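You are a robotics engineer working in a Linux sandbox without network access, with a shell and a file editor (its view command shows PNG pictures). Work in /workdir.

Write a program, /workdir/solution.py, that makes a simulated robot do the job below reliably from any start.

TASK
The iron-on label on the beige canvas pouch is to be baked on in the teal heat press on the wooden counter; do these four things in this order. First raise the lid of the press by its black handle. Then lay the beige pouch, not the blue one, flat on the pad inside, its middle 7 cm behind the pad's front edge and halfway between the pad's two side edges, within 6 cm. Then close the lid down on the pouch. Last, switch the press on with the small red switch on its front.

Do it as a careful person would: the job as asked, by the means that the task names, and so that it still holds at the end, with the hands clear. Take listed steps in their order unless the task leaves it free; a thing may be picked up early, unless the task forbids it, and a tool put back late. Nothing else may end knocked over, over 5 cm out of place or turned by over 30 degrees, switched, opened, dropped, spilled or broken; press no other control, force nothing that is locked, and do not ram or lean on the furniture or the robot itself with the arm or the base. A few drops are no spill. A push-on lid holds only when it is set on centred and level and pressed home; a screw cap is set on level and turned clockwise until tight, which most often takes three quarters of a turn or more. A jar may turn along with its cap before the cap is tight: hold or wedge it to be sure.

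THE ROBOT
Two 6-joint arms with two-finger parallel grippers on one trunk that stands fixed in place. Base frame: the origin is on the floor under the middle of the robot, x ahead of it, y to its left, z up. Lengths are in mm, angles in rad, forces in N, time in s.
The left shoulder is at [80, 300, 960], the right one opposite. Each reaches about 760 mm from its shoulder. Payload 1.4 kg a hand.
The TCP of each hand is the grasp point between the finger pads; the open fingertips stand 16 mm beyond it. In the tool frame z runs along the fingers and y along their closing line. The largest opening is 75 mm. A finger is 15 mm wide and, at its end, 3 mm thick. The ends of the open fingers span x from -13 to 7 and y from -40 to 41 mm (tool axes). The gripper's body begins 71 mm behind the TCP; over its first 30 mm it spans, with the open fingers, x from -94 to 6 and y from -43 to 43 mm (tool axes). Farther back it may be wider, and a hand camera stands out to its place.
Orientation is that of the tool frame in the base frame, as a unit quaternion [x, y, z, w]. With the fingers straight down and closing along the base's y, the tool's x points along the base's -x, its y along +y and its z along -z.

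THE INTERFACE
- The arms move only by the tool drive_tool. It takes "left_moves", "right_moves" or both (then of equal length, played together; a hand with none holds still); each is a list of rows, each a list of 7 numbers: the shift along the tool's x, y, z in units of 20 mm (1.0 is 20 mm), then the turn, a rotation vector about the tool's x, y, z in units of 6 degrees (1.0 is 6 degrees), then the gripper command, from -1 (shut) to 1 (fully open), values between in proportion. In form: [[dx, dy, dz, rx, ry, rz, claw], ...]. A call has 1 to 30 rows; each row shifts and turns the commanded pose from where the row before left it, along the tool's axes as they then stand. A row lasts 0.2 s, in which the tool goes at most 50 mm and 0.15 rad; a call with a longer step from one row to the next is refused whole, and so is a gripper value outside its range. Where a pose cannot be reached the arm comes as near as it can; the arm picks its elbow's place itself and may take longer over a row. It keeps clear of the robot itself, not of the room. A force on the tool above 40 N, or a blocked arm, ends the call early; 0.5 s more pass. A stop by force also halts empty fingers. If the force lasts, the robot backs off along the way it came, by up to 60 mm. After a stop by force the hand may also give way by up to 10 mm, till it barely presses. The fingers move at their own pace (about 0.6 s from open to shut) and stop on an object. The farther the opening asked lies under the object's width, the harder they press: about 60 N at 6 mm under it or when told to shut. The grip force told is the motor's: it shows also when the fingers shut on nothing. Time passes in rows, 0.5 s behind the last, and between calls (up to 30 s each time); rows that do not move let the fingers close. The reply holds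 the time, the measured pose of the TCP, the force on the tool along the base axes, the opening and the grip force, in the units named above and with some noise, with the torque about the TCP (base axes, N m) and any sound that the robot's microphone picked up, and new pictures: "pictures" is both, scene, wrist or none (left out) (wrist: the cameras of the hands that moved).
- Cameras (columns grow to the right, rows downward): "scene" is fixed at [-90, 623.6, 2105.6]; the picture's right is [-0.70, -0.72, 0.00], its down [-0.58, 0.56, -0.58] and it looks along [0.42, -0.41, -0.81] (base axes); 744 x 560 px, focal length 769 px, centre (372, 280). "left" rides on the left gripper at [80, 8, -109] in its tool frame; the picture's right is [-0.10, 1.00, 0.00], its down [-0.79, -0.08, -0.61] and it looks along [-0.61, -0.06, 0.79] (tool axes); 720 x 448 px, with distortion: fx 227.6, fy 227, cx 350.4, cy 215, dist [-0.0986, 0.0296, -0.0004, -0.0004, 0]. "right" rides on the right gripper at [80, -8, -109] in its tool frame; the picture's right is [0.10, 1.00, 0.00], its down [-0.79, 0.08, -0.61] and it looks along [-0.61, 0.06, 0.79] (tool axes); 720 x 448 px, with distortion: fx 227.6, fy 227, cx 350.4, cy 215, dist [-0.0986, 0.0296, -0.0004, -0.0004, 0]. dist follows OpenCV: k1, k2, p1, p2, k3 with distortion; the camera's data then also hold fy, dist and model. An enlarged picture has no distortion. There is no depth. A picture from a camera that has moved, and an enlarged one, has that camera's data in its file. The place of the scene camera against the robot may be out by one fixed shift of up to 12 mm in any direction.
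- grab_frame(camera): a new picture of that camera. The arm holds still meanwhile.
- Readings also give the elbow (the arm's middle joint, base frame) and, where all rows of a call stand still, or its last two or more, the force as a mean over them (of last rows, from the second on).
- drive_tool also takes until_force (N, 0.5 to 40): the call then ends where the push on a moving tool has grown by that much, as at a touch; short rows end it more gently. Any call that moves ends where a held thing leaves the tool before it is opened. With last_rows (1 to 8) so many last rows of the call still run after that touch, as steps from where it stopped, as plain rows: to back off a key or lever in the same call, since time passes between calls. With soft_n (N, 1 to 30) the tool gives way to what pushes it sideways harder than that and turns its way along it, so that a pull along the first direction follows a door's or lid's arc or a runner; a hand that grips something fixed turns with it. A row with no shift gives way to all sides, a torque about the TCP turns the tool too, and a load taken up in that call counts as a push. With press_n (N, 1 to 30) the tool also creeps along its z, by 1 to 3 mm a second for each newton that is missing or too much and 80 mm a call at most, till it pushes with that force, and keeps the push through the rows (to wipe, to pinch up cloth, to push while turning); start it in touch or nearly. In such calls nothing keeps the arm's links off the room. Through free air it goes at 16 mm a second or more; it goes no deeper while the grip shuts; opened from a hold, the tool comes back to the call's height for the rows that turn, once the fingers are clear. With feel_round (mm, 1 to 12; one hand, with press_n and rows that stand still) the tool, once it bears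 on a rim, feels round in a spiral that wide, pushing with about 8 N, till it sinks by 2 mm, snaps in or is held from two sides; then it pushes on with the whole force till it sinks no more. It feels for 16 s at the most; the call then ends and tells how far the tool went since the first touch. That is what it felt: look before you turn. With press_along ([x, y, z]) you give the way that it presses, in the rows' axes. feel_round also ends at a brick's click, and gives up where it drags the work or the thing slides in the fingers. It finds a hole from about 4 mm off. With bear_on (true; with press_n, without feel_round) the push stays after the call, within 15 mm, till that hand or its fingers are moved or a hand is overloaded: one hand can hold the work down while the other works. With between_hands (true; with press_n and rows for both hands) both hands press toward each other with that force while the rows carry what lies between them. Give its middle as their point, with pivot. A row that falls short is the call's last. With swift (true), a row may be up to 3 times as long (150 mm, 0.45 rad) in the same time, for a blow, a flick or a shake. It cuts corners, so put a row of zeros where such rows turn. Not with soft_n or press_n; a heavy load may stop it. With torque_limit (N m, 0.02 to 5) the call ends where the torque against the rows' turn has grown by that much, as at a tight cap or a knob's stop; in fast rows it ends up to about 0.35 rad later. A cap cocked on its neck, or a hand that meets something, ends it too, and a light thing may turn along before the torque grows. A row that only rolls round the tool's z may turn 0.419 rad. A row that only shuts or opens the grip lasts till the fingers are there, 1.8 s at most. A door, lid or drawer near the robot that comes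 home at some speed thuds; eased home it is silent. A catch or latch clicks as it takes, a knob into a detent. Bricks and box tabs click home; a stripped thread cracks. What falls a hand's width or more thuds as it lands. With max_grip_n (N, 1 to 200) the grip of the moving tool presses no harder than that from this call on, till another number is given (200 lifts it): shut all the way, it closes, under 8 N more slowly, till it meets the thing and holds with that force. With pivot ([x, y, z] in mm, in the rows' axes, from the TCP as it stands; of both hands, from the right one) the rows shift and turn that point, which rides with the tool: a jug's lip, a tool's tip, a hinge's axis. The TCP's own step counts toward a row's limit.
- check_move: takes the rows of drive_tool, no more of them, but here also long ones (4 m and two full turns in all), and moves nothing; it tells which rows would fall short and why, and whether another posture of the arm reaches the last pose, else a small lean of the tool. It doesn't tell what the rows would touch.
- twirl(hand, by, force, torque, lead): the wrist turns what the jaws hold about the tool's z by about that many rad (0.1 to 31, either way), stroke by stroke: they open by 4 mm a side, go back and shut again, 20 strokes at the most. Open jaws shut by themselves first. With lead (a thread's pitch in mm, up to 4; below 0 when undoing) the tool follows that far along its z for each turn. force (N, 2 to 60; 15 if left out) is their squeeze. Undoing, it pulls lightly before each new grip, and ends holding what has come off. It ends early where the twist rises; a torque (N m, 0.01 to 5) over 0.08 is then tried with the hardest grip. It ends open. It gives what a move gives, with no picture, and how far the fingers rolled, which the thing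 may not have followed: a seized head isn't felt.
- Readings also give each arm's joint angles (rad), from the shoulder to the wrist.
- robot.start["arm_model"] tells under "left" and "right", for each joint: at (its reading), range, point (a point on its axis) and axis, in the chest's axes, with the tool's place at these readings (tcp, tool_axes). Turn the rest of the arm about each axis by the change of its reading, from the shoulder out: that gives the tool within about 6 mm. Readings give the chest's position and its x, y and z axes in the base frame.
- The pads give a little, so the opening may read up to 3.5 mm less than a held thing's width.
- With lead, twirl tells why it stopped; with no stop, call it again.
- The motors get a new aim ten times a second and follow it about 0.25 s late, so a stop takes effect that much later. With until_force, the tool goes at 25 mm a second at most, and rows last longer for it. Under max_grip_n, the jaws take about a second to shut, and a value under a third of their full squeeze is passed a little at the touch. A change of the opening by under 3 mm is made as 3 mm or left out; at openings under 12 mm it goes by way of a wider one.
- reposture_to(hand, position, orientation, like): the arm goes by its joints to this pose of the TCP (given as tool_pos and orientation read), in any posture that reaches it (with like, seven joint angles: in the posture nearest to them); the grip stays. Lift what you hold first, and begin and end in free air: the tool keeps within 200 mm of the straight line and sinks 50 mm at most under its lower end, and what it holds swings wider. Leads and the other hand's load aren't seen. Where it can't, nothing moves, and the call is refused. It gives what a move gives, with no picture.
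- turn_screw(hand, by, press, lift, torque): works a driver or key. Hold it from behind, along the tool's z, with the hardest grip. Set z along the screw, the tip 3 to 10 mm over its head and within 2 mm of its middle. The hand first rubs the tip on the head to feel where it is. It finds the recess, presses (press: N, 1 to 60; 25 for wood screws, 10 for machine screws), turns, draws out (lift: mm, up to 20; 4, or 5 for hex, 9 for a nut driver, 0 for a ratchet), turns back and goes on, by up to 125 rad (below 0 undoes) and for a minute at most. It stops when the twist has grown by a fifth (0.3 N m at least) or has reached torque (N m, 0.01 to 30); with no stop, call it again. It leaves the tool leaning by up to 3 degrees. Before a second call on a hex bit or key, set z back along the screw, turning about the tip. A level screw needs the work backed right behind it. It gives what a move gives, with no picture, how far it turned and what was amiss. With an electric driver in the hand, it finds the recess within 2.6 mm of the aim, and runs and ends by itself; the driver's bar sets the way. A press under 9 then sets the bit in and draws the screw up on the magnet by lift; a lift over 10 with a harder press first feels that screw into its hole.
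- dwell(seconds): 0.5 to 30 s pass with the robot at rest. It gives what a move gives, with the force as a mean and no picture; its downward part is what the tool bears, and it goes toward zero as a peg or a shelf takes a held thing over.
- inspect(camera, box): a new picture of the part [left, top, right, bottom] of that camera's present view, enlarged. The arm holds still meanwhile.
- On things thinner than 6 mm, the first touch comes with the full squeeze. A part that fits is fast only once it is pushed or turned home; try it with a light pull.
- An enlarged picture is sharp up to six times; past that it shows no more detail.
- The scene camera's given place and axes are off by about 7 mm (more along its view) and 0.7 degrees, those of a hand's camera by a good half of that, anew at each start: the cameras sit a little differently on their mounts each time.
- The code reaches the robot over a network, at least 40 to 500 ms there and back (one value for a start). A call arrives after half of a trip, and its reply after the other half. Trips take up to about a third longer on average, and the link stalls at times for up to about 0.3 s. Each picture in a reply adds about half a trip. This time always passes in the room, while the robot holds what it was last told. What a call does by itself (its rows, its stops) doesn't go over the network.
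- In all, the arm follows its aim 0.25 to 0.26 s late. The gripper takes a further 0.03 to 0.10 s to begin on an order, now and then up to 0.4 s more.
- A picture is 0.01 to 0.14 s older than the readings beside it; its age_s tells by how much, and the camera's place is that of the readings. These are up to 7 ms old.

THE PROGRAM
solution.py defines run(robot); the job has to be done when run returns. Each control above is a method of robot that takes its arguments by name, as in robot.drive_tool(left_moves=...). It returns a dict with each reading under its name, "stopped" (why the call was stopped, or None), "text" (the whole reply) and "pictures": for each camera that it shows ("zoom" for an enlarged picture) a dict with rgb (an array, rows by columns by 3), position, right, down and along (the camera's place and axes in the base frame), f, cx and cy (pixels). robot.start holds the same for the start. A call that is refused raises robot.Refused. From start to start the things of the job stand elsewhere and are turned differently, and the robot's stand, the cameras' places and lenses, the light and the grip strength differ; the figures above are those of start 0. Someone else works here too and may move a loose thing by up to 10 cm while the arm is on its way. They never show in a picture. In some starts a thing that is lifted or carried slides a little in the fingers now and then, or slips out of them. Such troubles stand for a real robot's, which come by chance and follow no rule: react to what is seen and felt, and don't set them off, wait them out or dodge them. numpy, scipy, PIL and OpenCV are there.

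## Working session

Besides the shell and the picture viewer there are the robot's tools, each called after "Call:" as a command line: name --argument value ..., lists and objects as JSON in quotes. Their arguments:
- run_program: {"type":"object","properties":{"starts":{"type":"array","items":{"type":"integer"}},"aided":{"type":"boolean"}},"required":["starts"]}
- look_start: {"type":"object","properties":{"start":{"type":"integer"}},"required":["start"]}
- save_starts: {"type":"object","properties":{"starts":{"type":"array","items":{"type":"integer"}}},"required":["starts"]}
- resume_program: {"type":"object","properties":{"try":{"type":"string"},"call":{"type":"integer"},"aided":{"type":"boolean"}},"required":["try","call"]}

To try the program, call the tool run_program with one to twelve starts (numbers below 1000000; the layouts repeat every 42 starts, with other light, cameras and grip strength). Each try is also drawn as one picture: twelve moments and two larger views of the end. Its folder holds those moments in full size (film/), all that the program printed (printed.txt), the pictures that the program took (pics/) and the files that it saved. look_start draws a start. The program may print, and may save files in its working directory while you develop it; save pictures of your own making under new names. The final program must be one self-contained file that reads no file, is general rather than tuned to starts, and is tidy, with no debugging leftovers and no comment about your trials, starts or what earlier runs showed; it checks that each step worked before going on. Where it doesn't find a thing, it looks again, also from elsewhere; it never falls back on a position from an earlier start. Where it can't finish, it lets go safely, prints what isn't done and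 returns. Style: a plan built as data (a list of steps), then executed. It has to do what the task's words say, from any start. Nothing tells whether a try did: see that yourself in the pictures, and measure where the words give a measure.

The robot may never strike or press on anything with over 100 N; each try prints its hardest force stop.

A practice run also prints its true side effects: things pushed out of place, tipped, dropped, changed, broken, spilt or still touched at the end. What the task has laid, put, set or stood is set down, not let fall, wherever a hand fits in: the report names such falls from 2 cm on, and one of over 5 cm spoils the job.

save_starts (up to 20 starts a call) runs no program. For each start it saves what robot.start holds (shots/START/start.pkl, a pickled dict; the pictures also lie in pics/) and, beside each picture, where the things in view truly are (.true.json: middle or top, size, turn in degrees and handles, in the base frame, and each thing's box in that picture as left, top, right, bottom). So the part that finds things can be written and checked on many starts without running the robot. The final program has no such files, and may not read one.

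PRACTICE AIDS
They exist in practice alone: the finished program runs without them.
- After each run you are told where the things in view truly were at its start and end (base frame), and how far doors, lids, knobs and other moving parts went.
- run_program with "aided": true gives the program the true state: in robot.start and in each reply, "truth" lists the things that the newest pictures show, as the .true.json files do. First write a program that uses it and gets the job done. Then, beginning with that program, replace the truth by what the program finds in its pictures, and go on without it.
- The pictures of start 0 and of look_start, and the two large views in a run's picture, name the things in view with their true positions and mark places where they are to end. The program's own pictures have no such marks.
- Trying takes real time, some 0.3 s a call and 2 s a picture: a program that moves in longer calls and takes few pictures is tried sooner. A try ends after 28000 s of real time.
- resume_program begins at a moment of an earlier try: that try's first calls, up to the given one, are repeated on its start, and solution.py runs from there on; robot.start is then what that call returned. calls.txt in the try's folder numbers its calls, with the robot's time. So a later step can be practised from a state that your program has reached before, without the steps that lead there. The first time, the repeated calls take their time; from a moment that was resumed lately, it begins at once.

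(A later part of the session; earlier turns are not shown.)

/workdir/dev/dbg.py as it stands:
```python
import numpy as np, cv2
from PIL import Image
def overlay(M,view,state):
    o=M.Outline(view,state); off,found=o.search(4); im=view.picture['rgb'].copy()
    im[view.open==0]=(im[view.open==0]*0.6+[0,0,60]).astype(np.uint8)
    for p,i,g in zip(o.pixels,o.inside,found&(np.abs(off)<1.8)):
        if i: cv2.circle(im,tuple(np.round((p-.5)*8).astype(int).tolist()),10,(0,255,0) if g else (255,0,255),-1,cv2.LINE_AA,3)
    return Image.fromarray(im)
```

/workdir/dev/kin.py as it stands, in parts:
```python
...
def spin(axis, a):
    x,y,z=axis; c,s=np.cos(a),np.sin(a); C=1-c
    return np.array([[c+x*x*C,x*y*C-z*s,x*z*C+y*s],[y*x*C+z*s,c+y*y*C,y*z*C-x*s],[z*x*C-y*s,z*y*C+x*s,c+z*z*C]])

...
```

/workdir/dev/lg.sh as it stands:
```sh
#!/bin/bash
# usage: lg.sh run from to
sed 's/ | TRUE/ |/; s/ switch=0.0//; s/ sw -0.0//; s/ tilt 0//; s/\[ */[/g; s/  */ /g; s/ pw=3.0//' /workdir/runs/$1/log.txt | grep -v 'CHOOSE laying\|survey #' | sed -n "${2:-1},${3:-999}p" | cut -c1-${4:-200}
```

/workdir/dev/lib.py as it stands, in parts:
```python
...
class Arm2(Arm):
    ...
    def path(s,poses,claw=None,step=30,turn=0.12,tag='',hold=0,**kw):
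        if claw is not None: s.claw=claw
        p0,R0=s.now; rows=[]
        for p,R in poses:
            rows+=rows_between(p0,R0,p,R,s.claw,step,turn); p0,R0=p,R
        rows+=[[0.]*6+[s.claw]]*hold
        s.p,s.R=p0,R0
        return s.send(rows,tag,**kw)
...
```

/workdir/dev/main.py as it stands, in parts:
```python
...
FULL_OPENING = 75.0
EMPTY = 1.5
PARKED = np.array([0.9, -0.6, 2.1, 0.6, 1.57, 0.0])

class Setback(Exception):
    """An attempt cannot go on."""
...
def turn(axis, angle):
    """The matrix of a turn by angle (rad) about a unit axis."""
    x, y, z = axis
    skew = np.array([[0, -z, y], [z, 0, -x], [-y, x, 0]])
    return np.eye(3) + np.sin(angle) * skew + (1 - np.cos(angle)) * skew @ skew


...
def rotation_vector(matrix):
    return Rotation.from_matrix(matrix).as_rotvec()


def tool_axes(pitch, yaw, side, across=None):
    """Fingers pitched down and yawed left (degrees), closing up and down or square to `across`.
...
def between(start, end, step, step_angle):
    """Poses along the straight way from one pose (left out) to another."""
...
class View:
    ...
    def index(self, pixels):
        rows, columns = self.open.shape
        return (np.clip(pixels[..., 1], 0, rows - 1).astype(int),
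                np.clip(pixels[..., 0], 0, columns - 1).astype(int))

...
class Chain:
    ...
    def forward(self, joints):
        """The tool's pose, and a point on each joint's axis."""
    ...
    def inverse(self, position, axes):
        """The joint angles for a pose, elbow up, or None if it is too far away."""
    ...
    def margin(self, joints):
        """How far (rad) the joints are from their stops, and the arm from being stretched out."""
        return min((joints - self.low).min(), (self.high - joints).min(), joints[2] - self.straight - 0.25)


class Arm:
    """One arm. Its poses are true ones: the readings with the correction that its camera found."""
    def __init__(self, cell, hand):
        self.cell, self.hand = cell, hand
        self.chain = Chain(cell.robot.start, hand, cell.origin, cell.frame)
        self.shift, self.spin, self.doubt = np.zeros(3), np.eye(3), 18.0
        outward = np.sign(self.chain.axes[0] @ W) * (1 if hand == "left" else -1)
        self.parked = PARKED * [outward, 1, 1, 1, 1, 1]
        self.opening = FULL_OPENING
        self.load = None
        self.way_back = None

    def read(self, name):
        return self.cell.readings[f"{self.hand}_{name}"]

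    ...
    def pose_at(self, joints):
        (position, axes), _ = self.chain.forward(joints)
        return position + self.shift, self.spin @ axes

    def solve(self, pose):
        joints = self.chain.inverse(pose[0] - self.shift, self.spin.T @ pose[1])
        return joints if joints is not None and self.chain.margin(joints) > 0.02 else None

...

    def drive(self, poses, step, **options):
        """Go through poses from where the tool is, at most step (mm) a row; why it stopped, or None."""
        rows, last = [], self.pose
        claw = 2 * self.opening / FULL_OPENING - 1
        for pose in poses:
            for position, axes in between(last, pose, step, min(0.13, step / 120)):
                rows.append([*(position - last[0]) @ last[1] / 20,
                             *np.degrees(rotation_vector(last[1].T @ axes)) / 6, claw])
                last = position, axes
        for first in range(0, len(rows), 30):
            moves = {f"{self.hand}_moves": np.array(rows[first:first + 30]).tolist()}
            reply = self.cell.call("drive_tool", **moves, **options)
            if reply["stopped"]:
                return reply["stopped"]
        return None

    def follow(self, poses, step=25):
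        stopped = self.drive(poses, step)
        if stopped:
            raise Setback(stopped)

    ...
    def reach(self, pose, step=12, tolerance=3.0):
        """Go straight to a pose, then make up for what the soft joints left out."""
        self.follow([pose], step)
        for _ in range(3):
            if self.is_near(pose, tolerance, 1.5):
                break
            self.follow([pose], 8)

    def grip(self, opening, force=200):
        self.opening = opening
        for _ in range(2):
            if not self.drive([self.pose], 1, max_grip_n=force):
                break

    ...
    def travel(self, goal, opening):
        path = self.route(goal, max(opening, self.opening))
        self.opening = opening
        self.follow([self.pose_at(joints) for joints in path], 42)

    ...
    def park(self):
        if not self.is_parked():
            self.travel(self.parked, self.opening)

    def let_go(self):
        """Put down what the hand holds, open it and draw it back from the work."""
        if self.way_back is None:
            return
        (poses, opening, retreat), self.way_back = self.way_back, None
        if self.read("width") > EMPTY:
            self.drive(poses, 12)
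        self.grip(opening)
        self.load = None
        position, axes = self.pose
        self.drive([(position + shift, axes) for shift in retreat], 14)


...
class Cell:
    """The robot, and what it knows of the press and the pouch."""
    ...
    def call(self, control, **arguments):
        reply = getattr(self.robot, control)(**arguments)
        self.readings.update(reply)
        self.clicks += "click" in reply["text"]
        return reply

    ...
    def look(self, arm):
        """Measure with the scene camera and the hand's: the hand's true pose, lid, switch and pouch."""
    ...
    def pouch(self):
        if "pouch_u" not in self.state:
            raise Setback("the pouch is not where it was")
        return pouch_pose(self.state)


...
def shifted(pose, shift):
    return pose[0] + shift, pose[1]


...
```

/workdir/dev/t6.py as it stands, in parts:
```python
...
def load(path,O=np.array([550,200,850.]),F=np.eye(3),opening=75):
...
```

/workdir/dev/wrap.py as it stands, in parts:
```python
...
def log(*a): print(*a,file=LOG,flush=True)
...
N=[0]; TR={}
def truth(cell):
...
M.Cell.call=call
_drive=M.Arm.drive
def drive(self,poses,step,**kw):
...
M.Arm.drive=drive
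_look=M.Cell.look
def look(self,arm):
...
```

```bash
cd /workdir; cp dev/main.py dev/main_v1.py; python3 - <<'EOF'
import re
s=open('dev/main.py').read()
old=s[s.index("    def drive(self, poses, step, **options):"):s.index("    def follow(self, poses, step=25):")]
new='''    def aims(self, poses, step):
        """What to tell the joints so that the tool goes through poses, at most step (mm) at a time.

        A joint sticks until its aim leads it by its slack, so each is led the way it is to go.
        """
        last, joints, lead = self.pose, self.joints, self.lead
        aims = []
        for pose in poses:
            for last in between(last, pose, step, min(0.13, step / 120)):
                target = self.solve(last, margin=-0.2)
                if target is None:
                    raise Setback(f"the {self.hand} arm does not reach that far")
                lead = np.clip(lead + 10 * (target - joints), np.minimum(lead, -SLACK), np.maximum(lead, SLACK))
                joints = target
                aims.append(np.clip(joints + lead, self.chain.low + 0.005, self.chain.high - 0.005))
        return aims

    def drive(self, aims, **options):
        """Play the joints' aims as rows; why the arm stopped, or None."""
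        rows, last = [], self.pose_at(self.joints + self.lead)
        claw = 2 * self.opening / FULL_OPENING - 1
        for aim in aims:
            for position, axes in between(last, self.pose_at(aim), 48, 0.14):
                row = [*(position - last[0]) @ last[1] / 20, *np.degrees(rotation_vector(last[1].T @ axes)) / 6, claw]
                rows.append(([float(number) for number in row], aim))
                last = position, axes
        for first in range(0, len(rows), 30):
            moves, goals = zip(*rows[first:first + 30])
            reply = self.cell.call("drive_tool", **{f"{self.hand}_moves": list(moves)}, **options)
            self.lead = goals[-1] - self.joints
            if "commanded pose is now the measured" in reply["text"]:
                self.lead = np.zeros(6)
            if reply["stopped"]:
                return reply["stopped"]
        return None

'''
s=s.replace(old,new)
s=s.replace("        stopped = self.drive(poses, step)\n","        stopped = self.drive(self.aims(poses, step))\n")
s=s.replace("if not self.drive([self.pose], 1, max_grip_n=force):","if not self.drive([self.joints + self.lead], max_grip_n=force):")
s=s.replace("            self.drive(poses, 12)\n","            self.drive(self.aims(poses, 12))\n")
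s=s.replace("        self.drive([(position + shift, axes) for shift in retreat], 14)","        self.drive(self.aims([(position + shift, axes) for shift in retreat], 14))")
s=s.replace('''    def solve(self, pose):
        joints = self.chain.inverse(pose[0] - self.shift, self.spin.T @ pose[1])
        return joints if joints is not None and self.chain.margin(joints) > 0.02 else None''','''    def solve(self, pose, margin=0.02):
        joints = self.chain.inverse(pose[0] - self.shift, self.spin.T @ pose[1])
        return joints if joints is not None and self.chain.margin(joints) > margin else None''')
s=s.replace("        self.opening = FULL_OPENING\n        self.load = None","        self.lead = np.zeros(6)\n        self.opening = FULL_OPENING\n        self.load = None")
s=s.replace("PARKED = np.array(","SLACK = np.radians([0.2, 1.0, 0.6, 0.5, 0.33, 0.28])\nPARKED = np.array(")
open('dev/main.py','w').write(s)
w=open('dev/wrap.py').read()
old=w[w.index("_drive=M.Arm.drive"):w.index("_look=M.Cell.look")]
new='''_aims=M.Arm.aims
def aims(self,poses,*a,**k):
    self.target=poses[-1] if poses else None; return _aims(self,poses,*a,**k)
M.Arm.aims=aims
_drive=M.Arm.drive
def drive(self,aims,**kw):
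    r=_drive(self,aims,**kw); p,R=self.pose; t=getattr(self,'target',None) or (p,R); self.target=None
    log('  #%d %s t=%.0f %s p'%(N[0],self.hand[0],self.cell.readings['time_s'],sys._getframe(1).f_code.co_name[:4]+'/'+sys._getframe(2).f_code.co_name[:6]),p,'err',p-t[0],np.degrees(M.rotation_vector(R@t[1].T)),'w',self.read('width'),'F',np.round(self.read('contact_force')),'lead',np.degrees(self.lead),'m %.2f'%self.chain.margin(self.joints),truth(self.cell))
    return r
M.Arm.drive=drive
'''
w=w.replace(old,new); open('dev/wrap.py','w').write(w)
EOF
grep -n "commanded pose" runs/009_start0/log.txt | head -3
cat > solution.py <<'EOF'
import sys; sys.path.insert(0,'/workdir/dev')
sys.modules.pop('wrap',None)
import wrap, pickle, numpy as np
M=wrap.M; log=wrap.log
def run(robot):
    cell=M.Cell(robot); data=[]
    L,R=cell.arms
    L.park()
    c,_=cell.pouch()
    axes=M.tool_axes(50,0,1)
    home=(c+[0,0,110],axes)
    if R.solve(home) is None: axes=M.tool_axes(50,0,-1); home=(c+[0,0,110],axes)
    R.travel(R.solve(home),0)
    rng=np.random.default_rng(0)
    def rec(tag,aim):
        data.append(dict(tag=tag,q=R.joints,aim=aim,lead=R.lead,F=R.read('contact_force'),T=R.read('wrist_torque'),pose=R.pose,fk=R.pose_at(R.joints)))
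    for k in range(24):
        scale=[40,15,6][k%3]
        p=np.clip(R.pose[0]+rng.normal(0,scale,3),home[0]-50,home[0]+50)
        a=R.aims([(p,axes)],12); R.drive(a); rec('free',a[-1])
    cell.look(R)
    c,_=cell.pouch()
    touch=(c+[0,0,5]-axes@(-3,0,16),axes)
    for d in (10,15,20,25,30,40,50):
        R.reach(M.shifted(touch,30*M.W))
        a=R.aims([M.shifted(touch,-d*M.W)],8); R.drive(a); rec('press',a[-1])
        log('offset',R.pose_at(R.joints+R.lead)[0]-R.pose[0],np.degrees(M.rotation_vector(R.pose_at(R.joints+R.lead)[1]@R.pose[1].T)))
        R.follow([M.shifted(touch,40*M.W)],10); 
        if abs(R.pose[0][2]-touch[0][2]-40)>10:
            log('RESET seen'); R.lead=np.clip(R.lead,-M.SLACK,M.SLACK)
    pickle.dump((data,R.chain,cell.frame),open('data.pkl','wb'))
EOF
```

```text
16:     #16 ['stopped in row 9 (left hand): the force on the tool passed its limit at 40 N (the readings are from after the stop); the commanded pose is now the measured one']
18:!!! raise the lid: stopped in row 9 (left hand): the force on the tool passed its limit at 40 N (the readings are from after the stop); the commanded pose is now the measured one; looking again
```

Call:
run_program --starts '[0]' --aided true

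```text
start 0: the program ran to its end; ended at 87 s after 66 calls; force stops 2, the hardest at 40 N; side effects: none; picture: runs/014_start0/film.png
truly, at the start (base frame, mm): heat press lid middle [706.0, 200.0, 957.0], turned to -0.0 degrees (shut 0.0, open 55.0); canvas pouch middle [573.0, -89.0, 853.0], turned 12.0 degrees; heat press power switch middle [539.0, 80.0, 874.0], turned to -0.0 degrees (shut 0.0, open 40.0); heat press heat dial middle [540.0, 150.0, 882.0], turned to 0.0 degrees (shut 0.0, open 180.0); tumble dryer start button middle [504.0, 465.0, 760.0], slid to -0.0 (shut 0.0, open 2.0); creased cotton square middle [680.0, -460.0, 865.0], its own corners [[552.0, -335.0, 867.0], [551.0, -583.0, 864.0], [809.0, -582.0, 865.0], [810.0, -335.0, 864.0]], 99% lying open; wool pressing mat middle [680.0, -460.0, 856.0], turned -90.0 degrees; tumble dryer power button middle [504.0, 570.0, 760.0], slid to -0.0 (shut 0.0, open 2.0); mug middle [650.0, 520.0, 897.0], turned -90.0 degrees
truly, at the end (base frame, mm): heat press lid middle [706.0, 200.0, 957.0], turned to -0.0 degrees (shut 0.0, open 55.0); canvas pouch middle [678.0, -47.0, 853.0], turned 11.0 degrees; heat press power switch middle [539.0, 80.0, 874.0], turned to -0.0 degrees (shut 0.0, open 40.0); heat press heat dial middle [540.0, 150.0, 882.0], turned to 0.0 degrees (shut 0.0, open 180.0); pressing bench top left drawer middle [743.0, 70.0, 650.0], slid to 0.0 (shut 0.0, open 353.0); heat press middle [755.0, 200.0, 910.0], turned -90.0 degrees; canvas pouch middle [937.0, -170.0, 853.0], turned -180.0 degrees; creased cotton square middle [680.0, -460.0, 865.0], its own corners [[552.0, -335.0, 867.0], [551.0, -583.0, 864.0], [809.0, -582.0, 865.0], [810.0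, -335.0, 864.0]], 99% lying open; wool pressing mat middle [680.0, -460.0, 856.0], turned -90.0 degrees; tumble dryer power button middle [504.0, 570.0, 760.0], slid to -0.0 (shut 0.0, open 2.0); tumble dryer start button middle [504.0, 465.0, 760.0], slid to -0.0 (shut 0.0, open 2.0)
truly, parts that move: heat press lid turns from 0 (shut) to 55 (open) degrees: -0 at the start, -0 to -0 on the way, -0 at the end; heat press power switch turns from 0 (shut) to 40 (open) degrees: -0 at the start, -0 to -0 on the way, -0 at the end; heat press heat dial turns from 0 (shut) to 180 (open) degrees: 0 at the start, 0 to 0 on the way, 0 at the end; tumble dryer start button slides from 0 (shut) to 2 (open) mm: -0 at the start, -0 to -0 on the way, -0 at the end; tumble dryer power button slides from 0 (shut) to 2 (open) mm: -0 at the start, -0 to -0 on the way, -0 at the end; pressing bench top left drawer slides from 0 (shut) to 353 (open) mm: 0 at the start, 0 to 0 on the way, 0 at the end
```

```bash
cd /workdir; dev/lg.sh 014_start0 1 200 230 | sed 's/ | lid.*pouch/ P/; s/ | lid.*//'
```

```text
 #4 l t=6 foll/travel p [-325.9 313.8 243.9] err [-3.1 -2.7 1.7] [0.4 -0.3 0.1] w 74.9 F [0. 1. 2.] lead [-0.1 0.1 0.2 -0.8 0.2 0.3] m 0.92 P [23. -289. 3.] yaw 12
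 #6 r t=14 foll/travel p [23.8 -287.5 108.6] err [0.4 -1.3 -4.4] [-0.3 0.7 -0.1] w 0.0 F [-6. -2. -1.] lead [-0. 0.4 -0.2 0.1 0.1 0.3] m 0.16 P [23. -289. 3.] yaw 12
 #7 r t=16 run/<modul p [28.3 -293.1 135.7] err [-0.6 -0.3 1.5] [-0.2 0.1 -0.2] w 0.0 F [-6. -2. -3.] lead [-0.3 -1. -0.1 -0.2 -0.6 -0.4] m 0.17 P [23. -289. 3.] yaw 12
 #8 r t=16 run/<modul p [27.2 -303.3 137.7] err [-2.6 -2.2 -3.4] [-0.1 0.9 0. ] w 0.0 F [-0. 1. -2.] lead [-0. -0.9 0.2 -0. -0.3 -0.5] m 0.19 P [23. -289. 3.] yaw 12
 #9 r t=17 run/<modul p [35.8 -298.1 134.1] err [0.7 -0.5 0.6] [0.3 -0.4 -0.2] w 0.0 F [-2. -1. 1.] lead [0.3 1.2 -1.2 0.3 0.2 0.2] m 0.18 P [23. -289. 3.] yaw 12
 #10 r t=19 run/<modul p [-15.5 -323.7 136.2] err [-0.7 -0.6 0.4] [0.2 0.1 -0.4] w 0.0 F [5. 2. 2.] lead [-0.3 -0.8 0.5 -0.7 -0.5 -0.7] m 0.19 P [23. -289. 3.] yaw 12
 #11 r t=20 run/<modul p [-28.8 -325.9 117.1] err [-2.1 1.1 -0.4] [-0.2 -0.1 0.4] w 0.0 F [8. 3. 1.] lead [-0. -0.6 0.1 -0.4 -0.6 -0.4] m 0.20 P [23. -289. 3.] yaw 12
 #12 r t=21 run/<modul p [-26.4 -328.8 113.7] err [0.2 0.4 -1.5] [0.2 -0.1 0.1] w 0.0 F [0. 1. 2.] lead [-0.2 0.9 0.2 0.1 -0.3 0.2] m 0.20 P [23. -289. 3.] yaw 12
 #13 r t=22 run/<modul p [-8.1 -288.4 105.1] err [1.9 -1.3 -3.5] [0. 0.2 -0. ] w 0.0 F [-6. -4. -2.] lead [0.5 0.4 -0.5 0.7 0.5 0.5] m 0.14 P [23. -289. 3.] yaw 12
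 #14 r t=23 run/<modul p [12.8 -300. 108.3] err [0.4 -1.6 -2.1] [-0.1 0.5 -0.1] w 0.0 F [-5. -1. 0.] lead [0. 0.6 -0.2 0.2 -0.2 -0.3] m 0.17 P [23. -289. 3.] yaw 12
 #15 r t=24 run/<modul p [20.5 -301. 102. ] err [2.3 -1.5 -1.8] [0.1 0.1 0.1] w 0.0 F [-6. -2. -2.] lead [0.1 0.5 -0.3 -0.4 0. -0.1] m 0.18 P [23. -289. 3.] yaw 12
 #16 r t=25 run/<modul p [-15.9 -319.7 111.9] err [0.4 -0.4 1.1] [-0. -0.1 -0.1] w 0.0 F [7. 4. 2.] lead [-0.2 -1. 0.8 -0.8 -0.5 -0.2] m 0.19 P [23. -289. 3.] yaw 12
 #17 r t=26 run/<modul p [-27.5 -322. 110.1] err [-0.8 0.8 0.6] [0. 0.2 -0. ] w 0.0 F [6. 3. 2.] lead [0.1 -0.9 1. -1.1 -0.5 0.1] m 0.18 P [23. -289. 3.] yaw 12
 #18 r t=27 run/<modul p [-24.3 -321.6 109.8] err [-0. -1. -2.4] [-0.5 0.5 -0.1] w 0.0 F [-5. -3. -1.] lead [0.3 0.7 -0.3 0. 0.1 -0.2] m 0.18 P [23. -289. 3.] yaw 12
 #19 r t=28 run/<modul p [-26.4 -326.6 143.5] err [0.3 0.3 2.3] [0.1 -0.3 0. ] w 0.0 F [2. 3. -2.] lead [-0.3 -0.9 -0.4 0.5 -0.4 -0.3] m 0.19 P [23. -289. 3.] yaw 12
 #20 r t=29 run/<modul p [-4.8 -336.8 158.5] err [-0.8 -0.6 -4.5] [-0. 0.3 0.1] w 0.0 F [-6. -1. -2.] lead [-0.2 0.9 -1.4 1. -0.3 -0.2] m 0.23 P [23. -289. 3.] yaw 12
 #21 r t=30 run/<modul p [4. -332.5 160.9] err [0.7 -0.4 0.8] [-0.3 0.2 -0.4] w 0.0 F [-6. -3. -3.] lead [0.1 0.7 -0.6 0.2 -0.1 0. ] m 0.22 P [23. -289. 3.] yaw 12
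 #22 r t=32 run/<modul p [-7.5 -274.1 161.2] err [1.1 0.1 -1.8] [-0.1 0.3 -0.1] w 0.0 F [-7. -4. -2.] lead [0.2 0.5 -0.1 0.1 0.3 0.2] m 0.11 P [23. -289. 3.] yaw 12
 #23 r t=33 run/<modul p [20.1 -255.9 161.9] err [0.6 -1.5 -1.1] [0. -0. -0.1] w 0.0 F [-9. -6. -3.] lead [0.4 1.1 -1. 0.8 0.4 0.3] m 0.10 P [23. -289. 3.] yaw 12
 #24 r t=34 run/<modul p [13. -256.3 160.1] err [0.2 -0.4 -2.9] [-0.2 0.1 0. ] w 0.0 F [7. 3. -0.] lead [0.4 -1.2 0.3 -0.2 0.3 0.4] m 0.10 P [23. -289. 3.] yaw 12
 #25 r t=35 run/<modul p [-27.9 -240. 164.1] err [-1.2 0.5 1.1] [-0.1 0.1 0.2] w 0.0 F [8. 4. 2.] lead [0.3 -1. 0.8 -0.9 0.3 0.4] m 0.04 P [23. -289. 3.] yaw 12
 #26 r t=36 run/<modul p [-17.7 -257.7 154.4] err [-0.2 0. 0.2] [0.2 -0.4 -0. ] w 0.0 F [8. 5. 3.] lead [-0.3 -0.7 0.3 -0.2 -0.4 -0.4] m 0.07 P [23. -289. 3.] yaw 12
 #27 r t=37 run/<modul p [-21.2 -265.1 165. ] err [-0.9 -0.4 2. ] [0.1 -0.3 0. ] w 0.0 F [-0. 0. -3.] lead [-0.3 -0.6 -1. 0.8 -0.4 -0.4] m 0.08 P [23. -289. 3.] yaw 12
 #28 r t=38 run/<modul p [-25. -253.1 151.4] err [1.7 -1.1 -3.3] [0. -0. -0.] w 0.0 F [1. 0. 2.] lead [0.4 0.9 0. 0.3 0.4 0.5] m 0.06 P [23. -289. 3.] yaw 12
 #29 r t=39 run/<modul p [-0.9 -235.2 158.1] err [0.3 1. -2.8] [-0. 0.2 -0.1] w 0.0 F [-7. -6. -4.] lead [0.3 0.7 -0.5 0.6 0.5 0.4] m 0.05 P [23. -289. 3.] yaw 12
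 #30 r t=40 run/<modul p [-14.6 -236.7 162.7] err [-0.5 -0.5 0.5] [0. -0. -0.1] w 0.0 F [8. 4. 4.] lead [0.3 -1. 0.6 -0.6 0.4 0.3] m 0.04 P [23. -289. 3.] yaw 12
LOOK #32 right d [12.3 8.8 -7.9 -2.6 3.2 -1.2] tot [12.3 8.8 -7.9] [-2.6 3.2 -1.2] good 114/144 label 40/40 lid=0.1 pu=22.8 pv=-290.6 pyaw=11.6 P [23. -289. 3.] yaw 12
 #33 r t=44 foll/reach p [19.9 -282.7 43.5] err [7.3 4.9 -6.7] [-0.3 0.2 -0.1] w 0.0 F [-1. -1. -0.] lead [-0.5 -1.4 3. -0.9 -0.6 -0.3] m 0.17 P [23. -289. 3.] yaw 12
 #34 r t=45 foll/reach p [11. -288.3 33.7] err [-1.5 -0.7 -16.5] [-0.6 1.5 -0. ] w 0.0 F [2. 2. -2.] lead [-0.5 -3.2 2.8 -0.5 -0.6 -0.3] m 0.17 P [23. -289. 3.] yaw 12
 #35 r t=47 foll/reach p [15. -287.1 60.7] err [2.5 0.6 10.5] [0.4 -0.7 -0. ] w 0.0 F [5. 4. -2.] lead [-0.4 -2.6 1.8 -0.5 -0.3 -0.2] m 0.17 P [23. -289. 3.] yaw 12
 #36 r t=48 foll/reach p [12.9 -285.9 32.6] err [0.4 1.7 -17.6] [-0.6 1.8 -0.2] w 0.0 F [-3. -2. 1.] lead [-0.1 -1.5 2.6 -0.9 0. -0. ] m 0.16 P [23. -289. 3.] yaw 12
 #37 r t=49 run/<modul p [26.8 -279.7 20.4] err [14.3 8. 10.2] [1.2 -2.6 -0.1] w 0.0 F [-1. -1. 6.] lead [-0.5 -0.3 5.3 0.5 -0.6 -0.6] m 0.16 P [39. -282. 3.] yaw 12
offset [-26.7 -14.2 -34. ] [-2.2 5.2 0.3]
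 #38 r t=51 foll/run p [20.1 -284.4 60.8] err [7.6 3.2 0.6] [0.2 -0.3 0.1] w 0.0 F [-3. -0. -2.] lead [-0.4 -2.5 1.6 0.2 -0.3 -0.5] m 0.17 P [38. -283. 3.] yaw 12
 #39 r t=52 foll/reach p [15.2 -284.1 55.7] err [2.7 3.6 5.5] [0.3 -0.3 -0. ] w 0.0 F [6. 2. -1.] lead [-0.1 -2.8 3. -1.5 0.2 -0. ] m 0.16 P [38. -283. 3.] yaw 12
 #40 r t=52 foll/reach p [12.8 -286.7 49.9] err [0.3 0.9 -0.3] [0.1 -0.4 0.2] w 0.0 F [-1. -1. -1.] lead [-0.2 -2.8 2.8 -0.9 -0.2 -0.3] m 0.17 P [38. -283. 3.] yaw 12
 #41 r t=54 run/<modul p [30. -278.4 20.3] err [17.5 9.2 15.1] [1.7 -3.7 -0.3] w 0.0 F [-2. -2. 8.] lead [-0.5 -0.2 5.5 1.6 -0.1 -0.3] m 0.16 P [57. -275. 3.] yaw 12
offset [-30.1 -17.8 -39.8] [-2.8 6.4 -0.4]
 #42 r t=56 foll/run p [17. -287.2 58.1] err [4.5 0.5 -2.1] [-0.3 0.6 -0.3] w 0.0 F [2. 1. -3.] lead [-0.4 -2.3 1.3 0.2 -0.5 -0.5] m 0.17 P [56. -276. 3.] yaw 12
 #43 r t=57 foll/reach p [15.8 -282.9 56.1] err [3.2 4.8 5.9] [0.4 -0.5 0.3] w 0.0 F [6. 3. -1.] lead [-0.1 -2.5 2.6 -0.9 -0.4 -0.7] m 0.17 P [56. -276. 3.] yaw 12
 #44 r t=58 foll/reach p [12.9 -287.2 49.5] err [0.4 0.4 -0.7] [-0.2 -0. 0. ] w 0.0 F [4. 1. 0.] lead [-0.2 -2.8 2.8 -0.9 0.2 -0.5] m 0.17 P [56. -276. 3.] yaw 12
 #45 r t=60 run/<modul p [31.3 -277.6 19.7] err [18.8 10. 19.5] [2.1 -4.3 -0.2] w 0.0 F [-3. -1. 9.] lead [-0.5 0.2 5.5 1.8 -0.5 -0.4] m 0.16 P [79. -267. 3.] yaw 12
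offset [-32.2 -16.9 -43.9] [-2.8 7.1 -0.1]
 #46 r t=61 foll/run p [17.3 -286.4 56.7] err [4.8 1.3 -3.5] [-0.2 0.8 -0.2] w 0.0 F [2. -0. -2.] lead [-0.4 -2.6 1.7 0.2 -0.5 -0.6] m 0.17 P [78. -267. 3.] yaw 12
 #47 r t=62 foll/reach p [13.9 -284.4 55.5] err [1.4 3.2 5.3] [0.1 -0.3 0.4] w 0.0 F [9. 4. -1.] lead [-0.1 -2.5 2.6 -1.1 -0.5 -0.5] m 0.17 P [78. -267. 3.] yaw 12
 #48 r t=63 foll/reach p [14.6 -286.1 52.7] err [2.1 1.5 2.5] [0.6 -0.5 -0.2] w 0.0 F [-3. -1. 1.] lead [-0.2 -1.4 2.8 -0.7 -0.4 -0. ] m 0.16 P [78. -267. 3.] yaw 12
 #49 r t=64 foll/reach p [11.7 -288.3 48.8] err [-0.8 -0.7 -1.4] [-0.1 0.5 -0.3] w 0.0 F [-0. -1. 4.] lead [-0.3 -1.5 2.9 -0.1 0.2 -0.5] m 0.17 P [78. -267. 3.] yaw 12
 #50 r t=66 run/<modul p [33.1 -277.3 19.4] err [20.6 10.3 24.2] [2.3 -4.6 -0.1] w 0.0 F [-1. -0. 9.] lead [-0.4 0.5 6.1 1.8 -0.3 -1. ] m 0.16 P [105. -256. 3.] yaw 12
offset [-36.7 -18.2 -50.9] [-3.7 7.9 0.4]
 #51 r t=68 foll/run p [17. -286.7 57.4] err [4.5 1. -2.8] [-0.7 0.7 0. ] w 0.0 F [0. 0. -3.] lead [-0.3 -2.5 1.7 0.1 0.2 -0.7] m 0.17 P [100. -258. 3.] yaw 12
 #52 r t=68 foll/reach p [14.2 -283.9 55.7] err [1.7 3.7 5.5] [0.4 -0.6 0. ] w 0.0 F [-1. -0. -1.] lead [-0.1 -2.4 2.4 -0.7 -0.5 -0. ] m 0.16 P [100. -258. 3.] yaw 12
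 #53 r t=69 foll/reach p [13.7 -286.1 53.1] err [1.2 1.5 2.9] [0.4 -0.4 0.3] w 0.0 F [-1. 1. 3.] lead [-0.2 -1.2 2.6 -0.7 -0.2 -0.3] m 0.17 P [100. -258. 3.] yaw 12
 #54 r t=70 foll/reach p [12.3 -287.5 37.2] err [-0.2 0.1 -13. ] [-0.5 1.2 -0.1] w 0.0 F [-2. -0. 1.] lead [-0.3 -1.7 2.8 -0.6 0.2 -0.3] m 0.17 P [100. -258. 3.] yaw 12
 #55 r t=71 foll/reach p [7.8 -289.9 34.7] err [-4.7 -2.3 -15.5] [-0.9 2.2 -0.1] w 0.0 F [6. 3. -2.] lead [-0.3 -3. 2.7 -0.5 -0.3 -0.3] m 0.17 P [100. -258. 3.] yaw 12
 #56 r t=73 run/<modul p [36.2 -275.1 19.5] err [23.7 12.5 29.3] [2.6 -5.4 -0.2] w 0.0 F [-3. -1. 10.] lead [-0.4 0.6 6.2 2.3 -0.3 -1. ] m 0.16 P [135. -244. 3.] yaw 12
offset [-38.7 -19.2 -54.2] [-3.7 8.5 0.4]
 #57 r t=74 foll/run p [14.1 -286.8 56.1] err [1.6 0.8 -4.1] [-0.8 1.1 0.3] w 0.0 F [-3. -2. -2.] lead [-0.4 -2.2 1.2 0.5 -0.5 -0.6] m 0.18 P [128. -247. 3.] yaw 11
 #58 r t=75 foll/reach p [17.4 -285.4 56.8] err [4.9 2.3 6.6] [0.4 -0.7 -0. ] w 0.0 F [4. 3. -1.] lead [-0.5 -2.4 2.4 -0.8 -0.5 0.1] m 0.17 P [128. -247. 3.] yaw 11
 #59 r t=76 foll/reach p [12.8 -287.8 50. ] err [0.3 -0.2 -0.2] [0. -0. -0.1] w 0.0 F [5. 4. -3.] lead [-0.4 -2.5 2.5 -0.8 -0.3 -0.3] m 0.17 P [128. -247. 3.] yaw 11
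 #60 ['stopped in row 9 (right hand): the force on the tool passed its limit at 40 N (the readings are from after the stop); the commanded pose is now the measured one']
 #60 r t=78 run/<modul p [15.4 -283. 16.9] err [2.8 4.7 36.7] [-0. -0. 0.1] w 0.0 F [1. 0. 1.] lead [0. 0. 0. 0. 0. 0.] m 0.17 P [128. -247. 3.] yaw 11
offset [0.2 -0.6 0.5] [0.1 -0. -0.1]
 #61 r t=80 foll/run p [8. -288.9 56.8] err [-4.5 -1.3 -3.4] [-0.1 0.2 0.3] w 0.0 F [0. 0. -3.] lead [-0.2 -0.4 -2.2 1.4 -0.2 -0.1] m 0.17 P [128. -247. 3.] yaw 11
 #62 r t=81 foll/reach p [18.5 -285.6 58.9] err [6. 2. 8.7] [0.6 -1.8 0. ] w 0.0 F [-2. -0. 2.] lead [-0.2 1.2 -1.7 0.9 0.3 0.4] m 0.17 P [128. -247. 3.] yaw 11
 #63 r t=82 foll/reach p [8.1 -286.8 40.2] err [-4.4 0.8 -10. ] [-0.3 1.1 0.1] w 0.0 F [0. -1. 2.] lead [-0.1 0.5 -0.1 0.9 -0.2 0.1] m 0.17 P [128. -247. 3.] yaw 11
 #64 r t=83 foll/reach p [9.9 -288.4 49.6] err [-2.6 -0.8 -0.6] [0.1 0.2 0.2] w 0.0 F [3. 3. -1.] lead [-0.1 -0.6 -1.3 0.8 0. -0.2] m 0.17 P [128. -247. 3.] yaw 11
 #65 ['stopped in row 9 (right hand): the force on the tool passed its limit at 40 N (the readings are from after the stop); the commanded pose is now the measured one']
 #65 r t=85 run/<modul p [14.2 -283.1 17.2] err [1.6 4.5 47. ] [0.7 -1.6 0.5] w 0.0 F [1. 1. 1.] lead [0. 0. 0. 0. 0. 0.] m 0.17 P [128. -247. 3.] yaw 11
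offset [0. -0.1 -0.4] [-0. 0.1 0. ]
 #66 r t=87 foll/run p [9.7 -290.2 57.7] err [-2.8 -2.6 -2.5] [0.1 -0.2 -0.2] w 0.0 F [-1. 0. -2.] lead [-0.1 -0.5 -2.2 1.6 0.2 0.1] m 0.17 P [128. -247. 3.] yaw 11
```

```bash
cd /workdir; cat > dev/t7.py <<'EOF'
import sys; sys.path.insert(0,'/workdir/dev')
import pickle, numpy as np, main as M
np.set_printoptions(precision=2,suppress=True,linewidth=220)
data,chain,frame=pickle.load(open(sys.argv[1],'rb'))
X=[];Y=[]
for d in data:
    (p,R),pts=chain.forward(d['q'])
    spin=np.eye(3); ax=[]
    for a,ang in zip(chain.axes,d['q']-chain.home):
        ax.append(spin@a); spin=spin@M.turn(a,ang)
    ax=np.array(ax); J=np.cross(ax,p-pts)/1000
    tau=J@(np.array(d['F'])@frame)+ax@(np.array(d['T'])@frame)
    print(d['tag'],np.degrees(d['lead']),tau,'fk-read',d['fk'][0]-d['pose'][0],np.degrees(M.rotation_vector(d['fk'][1]@d['pose'][1].T)))
    if d['tag']=='free': X.append(d['lead']);Y.append(tau)
X=np.array(X);Y=np.array(Y)
for j in range(6):
    c=np.polyfit(X[:,j],Y[:,j],1); print(j,c,np.std(Y[:,j]-np.polyval(c,X[:,j])), np.corrcoef(X[:,j],Y[:,j])[0,1])
print(chain.points, chain.axes, chain.tcp)
EOF
OMP_NUM_THREADS=1 python3 dev/t7.py runs/014_start0/data.pkl
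```

```text
free [-0.25 -0.96 -0.06 -0.17 -0.61 -0.45] [ 0.02  1.36  2.27  1.48  0.02 -0.18] fk-read [ 0.49 -0.18  1.01] [ 0.05 -0.06 -0.07]
free [-0.05 -0.94  0.16 -0.02 -0.31 -0.46] [ 0.35  0.86  0.61  0.18 -0.04 -0.02] fk-read [0.35 0.07 0.04] [ 0.02 -0.09 -0.06]
free [ 0.27  1.19 -1.17  0.26  0.22  0.22] [-0.17 -0.32  0.3   0.43 -0.01 -0.11] fk-read [ 0.12 -0.34 -0.79] [-0.16  0.    0.  ]
free [-0.26 -0.77  0.48 -0.65 -0.5  -0.69] [ 0.04 -0.59 -1.83 -1.25  0.04  0.22] fk-read [-0.11  0.26  0.47] [-0.03 -0.14  0.04]
free [-0.04 -0.65  0.11 -0.42 -0.6  -0.39] [ 0.15 -0.13 -2.14 -1.52 -0.06  0.3 ] fk-read [-0.02  0.11  0.39] [-0.01  0.01 -0.  ]
free [-0.16  0.93  0.24  0.13 -0.32  0.18] [ 0.6  -0.97 -0.91 -0.37 -0.17  0.04] fk-read [0.11 0.31 0.17] [0.08 0.01 0.04]
free [ 0.51  0.45 -0.46  0.74  0.52  0.5 ] [-0.55  1.03  2.6   1.69  0.13 -0.29] fk-read [ 0.24 -0.16 -0.03] [-0.09  0.06 -0.  ]
free [ 0.04  0.6  -0.18  0.16 -0.22 -0.3 ] [ 0.43 -0.06  1.01  0.82 -0.11 -0.06] fk-read [ 0.2  -0.26 -0.35] [-0.01  0.07 -0.04]
free [ 0.07  0.53 -0.27 -0.38  0.04 -0.1 ] [ 0.03  1.31  2.42  1.54  0.01 -0.21] fk-read [-0.23  0.69 -0.1 ] [0.07 0.08 0.02]
free [-0.2  -0.98  0.84 -0.81 -0.49 -0.23] [ 0.6  -0.7  -2.53 -1.67 -0.21  0.24] fk-read [-0.25 -0.01 -0.11] [-0.13  0.09  0.07]
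free [ 0.12 -0.93  0.97 -1.14 -0.48  0.12] [ 0.08 -0.65 -2.13 -1.37 -0.01  0.24] fk-read [ 0.14 -0.32 -0.02] [ 0.04 -0.02 -0.02]
free [ 0.27  0.66 -0.32  0.05  0.15 -0.18] [-0.54  0.54  1.97  1.34  0.16 -0.22] fk-read [ 0.22 -0.2   0.15] [ 0.09 -0.07 -0.01]
free [-0.25 -0.94 -0.41  0.52 -0.37 -0.31] [ 0.76  0.76 -0.12 -0.43 -0.22  0.1 ] fk-read [ 0.29  0.34 -0.45] [-0.    0.02 -0.  ]
free [-0.16  0.91 -1.42  1.04 -0.27 -0.25] [ 0.51  0.75  1.99  1.38 -0.15 -0.18] fk-read [ 0.01 -0.27 -0.76] [-0.05  0.09 -0.12]
free [ 0.09  0.66 -0.6   0.18 -0.13  0.04] [-0.19  1.28  2.49  1.65  0.01 -0.29] fk-read [-0.14  0.17 -0.2 ] [-0.03  0.01  0.02]
free [ 0.24  0.49 -0.06  0.07  0.31  0.17] [-0.28  0.8   2.32  1.77  0.06 -0.32] fk-read [-0.04 -0.12 -0.11] [ 0.01  0.03 -0.07]
free [ 0.4   1.07 -1.02  0.77  0.36  0.25] [-0.57  1.19  2.97  2.42  0.14 -0.39] fk-read [-0.22 -0.03 -0.39] [-0.04  0.1  -0.07]
free [ 0.43 -1.16  0.29 -0.22  0.3   0.38] [-0.1   0.67 -0.98 -1.26 -0.03  0.13] fk-read [ 0.19  0.02 -0.11] [-0.03  0.01  0.  ]
free [ 0.31 -1.04  0.84 -0.9   0.3   0.4 ] [-0.28 -0.48 -2.18 -1.76  0.02  0.2 ] fk-read [0.14 0.01 0.63] [ 0.01 -0.11 -0.09]
free [-0.26 -0.7   0.25 -0.16 -0.38 -0.36] [ 0.38 -1.16 -2.94 -2.13 -0.13  0.39] fk-read [0.19 0.44 0.68] [ 0.06 -0.06  0.01]
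free [-0.26 -0.63 -1.01  0.79 -0.39 -0.4 ] [ 0.07  1.33  1.03  0.35 -0.01 -0.04] fk-read [ 0.34  0.01 -0.7 ] [ 0.05  0.05 -0.05]
free [0.39 0.85 0.02 0.32 0.41 0.5 ] [-0.04 -0.89 -1.02 -0.5   0.01  0.  ] fk-read [-0.27  0.17 -0.11] [-0.05 -0.    0.04]
free [ 0.34  0.69 -0.47  0.56  0.45  0.36] [-0.85  1.73  3.21  2.36  0.18 -0.43] fk-read [0.23 0.06 0.93] [ 0.1  -0.08  0.09]
free [ 0.34 -0.99  0.64 -0.6   0.36  0.27] [-0.43 -1.29 -2.83 -2.08  0.09  0.27] fk-read [ 0.5   0.09 -0.31] [-0.07  0.02 -0.03]
press [-0.47 -0.3   5.28  0.46 -0.62 -0.59] [-0.2  -2.92 -1.88 -0.75  0.05  0.1 ] fk-read [0.04 0.12 0.08] [-0.12 -0.01  0.02]
press [-0.47 -0.22  5.53  1.56 -0.08 -0.26] [-0.32 -3.81 -2.07 -0.8   0.06  0.04] fk-read [ 0.36  0.   -0.16] [-0.07  0.01 -0.04]
press [-0.47  0.22  5.47  1.75 -0.45 -0.37] [ 0.35 -4.64 -2.67 -1.1  -0.08  0.08] fk-read [-0.25  0.4  -0.02] [-0.03  0.07 -0.02]
press [-0.36  0.5   6.09  1.8  -0.34 -0.96] [ 0.04 -4.83 -3.19 -1.38  0.07  0.24] fk-read [-0.01  0.17 -0.07] [-0.08  0.05 -0.02]
press [-0.39  0.57  6.24  2.29 -0.34 -0.96] [ 0.36 -4.95 -2.84 -1.2  -0.05  0.1 ] fk-read [-0.03  0.48 -0.02] [ 0.15 -0.01  0.09]
press [0. 0. 0. 0. 0. 0.] [ 0.   -0.59 -0.7  -0.31  0.04  0.02] fk-read [ 0.22 -0.58  0.46] [ 0.08 -0.04 -0.08]
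press [0. 0. 0. 0. 0. 0.] [ 0.18 -0.29 -0.44 -0.17 -0.   -0.03] fk-read [ 0.02 -0.06 -0.43] [-0.04  0.07  0.02]
0 [-71.46   0.1 ] 0.2612648410512219 -0.7757823920396676
1 [14.14  0.28] 0.8984358001150191 0.22607882017221598
2 [-135.26   -0.02] 1.4038344671840735 -0.7281000640630271
3 [100.41   0.12] 1.082893851978409 0.6746984701706848
4 [10.72  0.  ] 0.0830694840263543 0.6438950632271087
5 [-10.71  -0.03] 0.22498451343929096 -0.2753105879177045
[[-499.94 -517.06   65.57]
 [-479.94 -516.79  106.47]
 [-360.95 -515.06  342.17]
 [-118.87 -511.67  271.47]
 [ -78.77 -511.22  197.77]
 [-117.97 -511.76  162.17]] [[ 0.    0.    1.  ]
 [-0.01  1.    0.  ]
 [-0.01  1.    0.  ]
 [-0.01  1.    0.  ]
 [-1.   -0.01 -0.01]
 [ 0.01 -0.   -1.  ]] [-160.86 -512.93   30.77]
```

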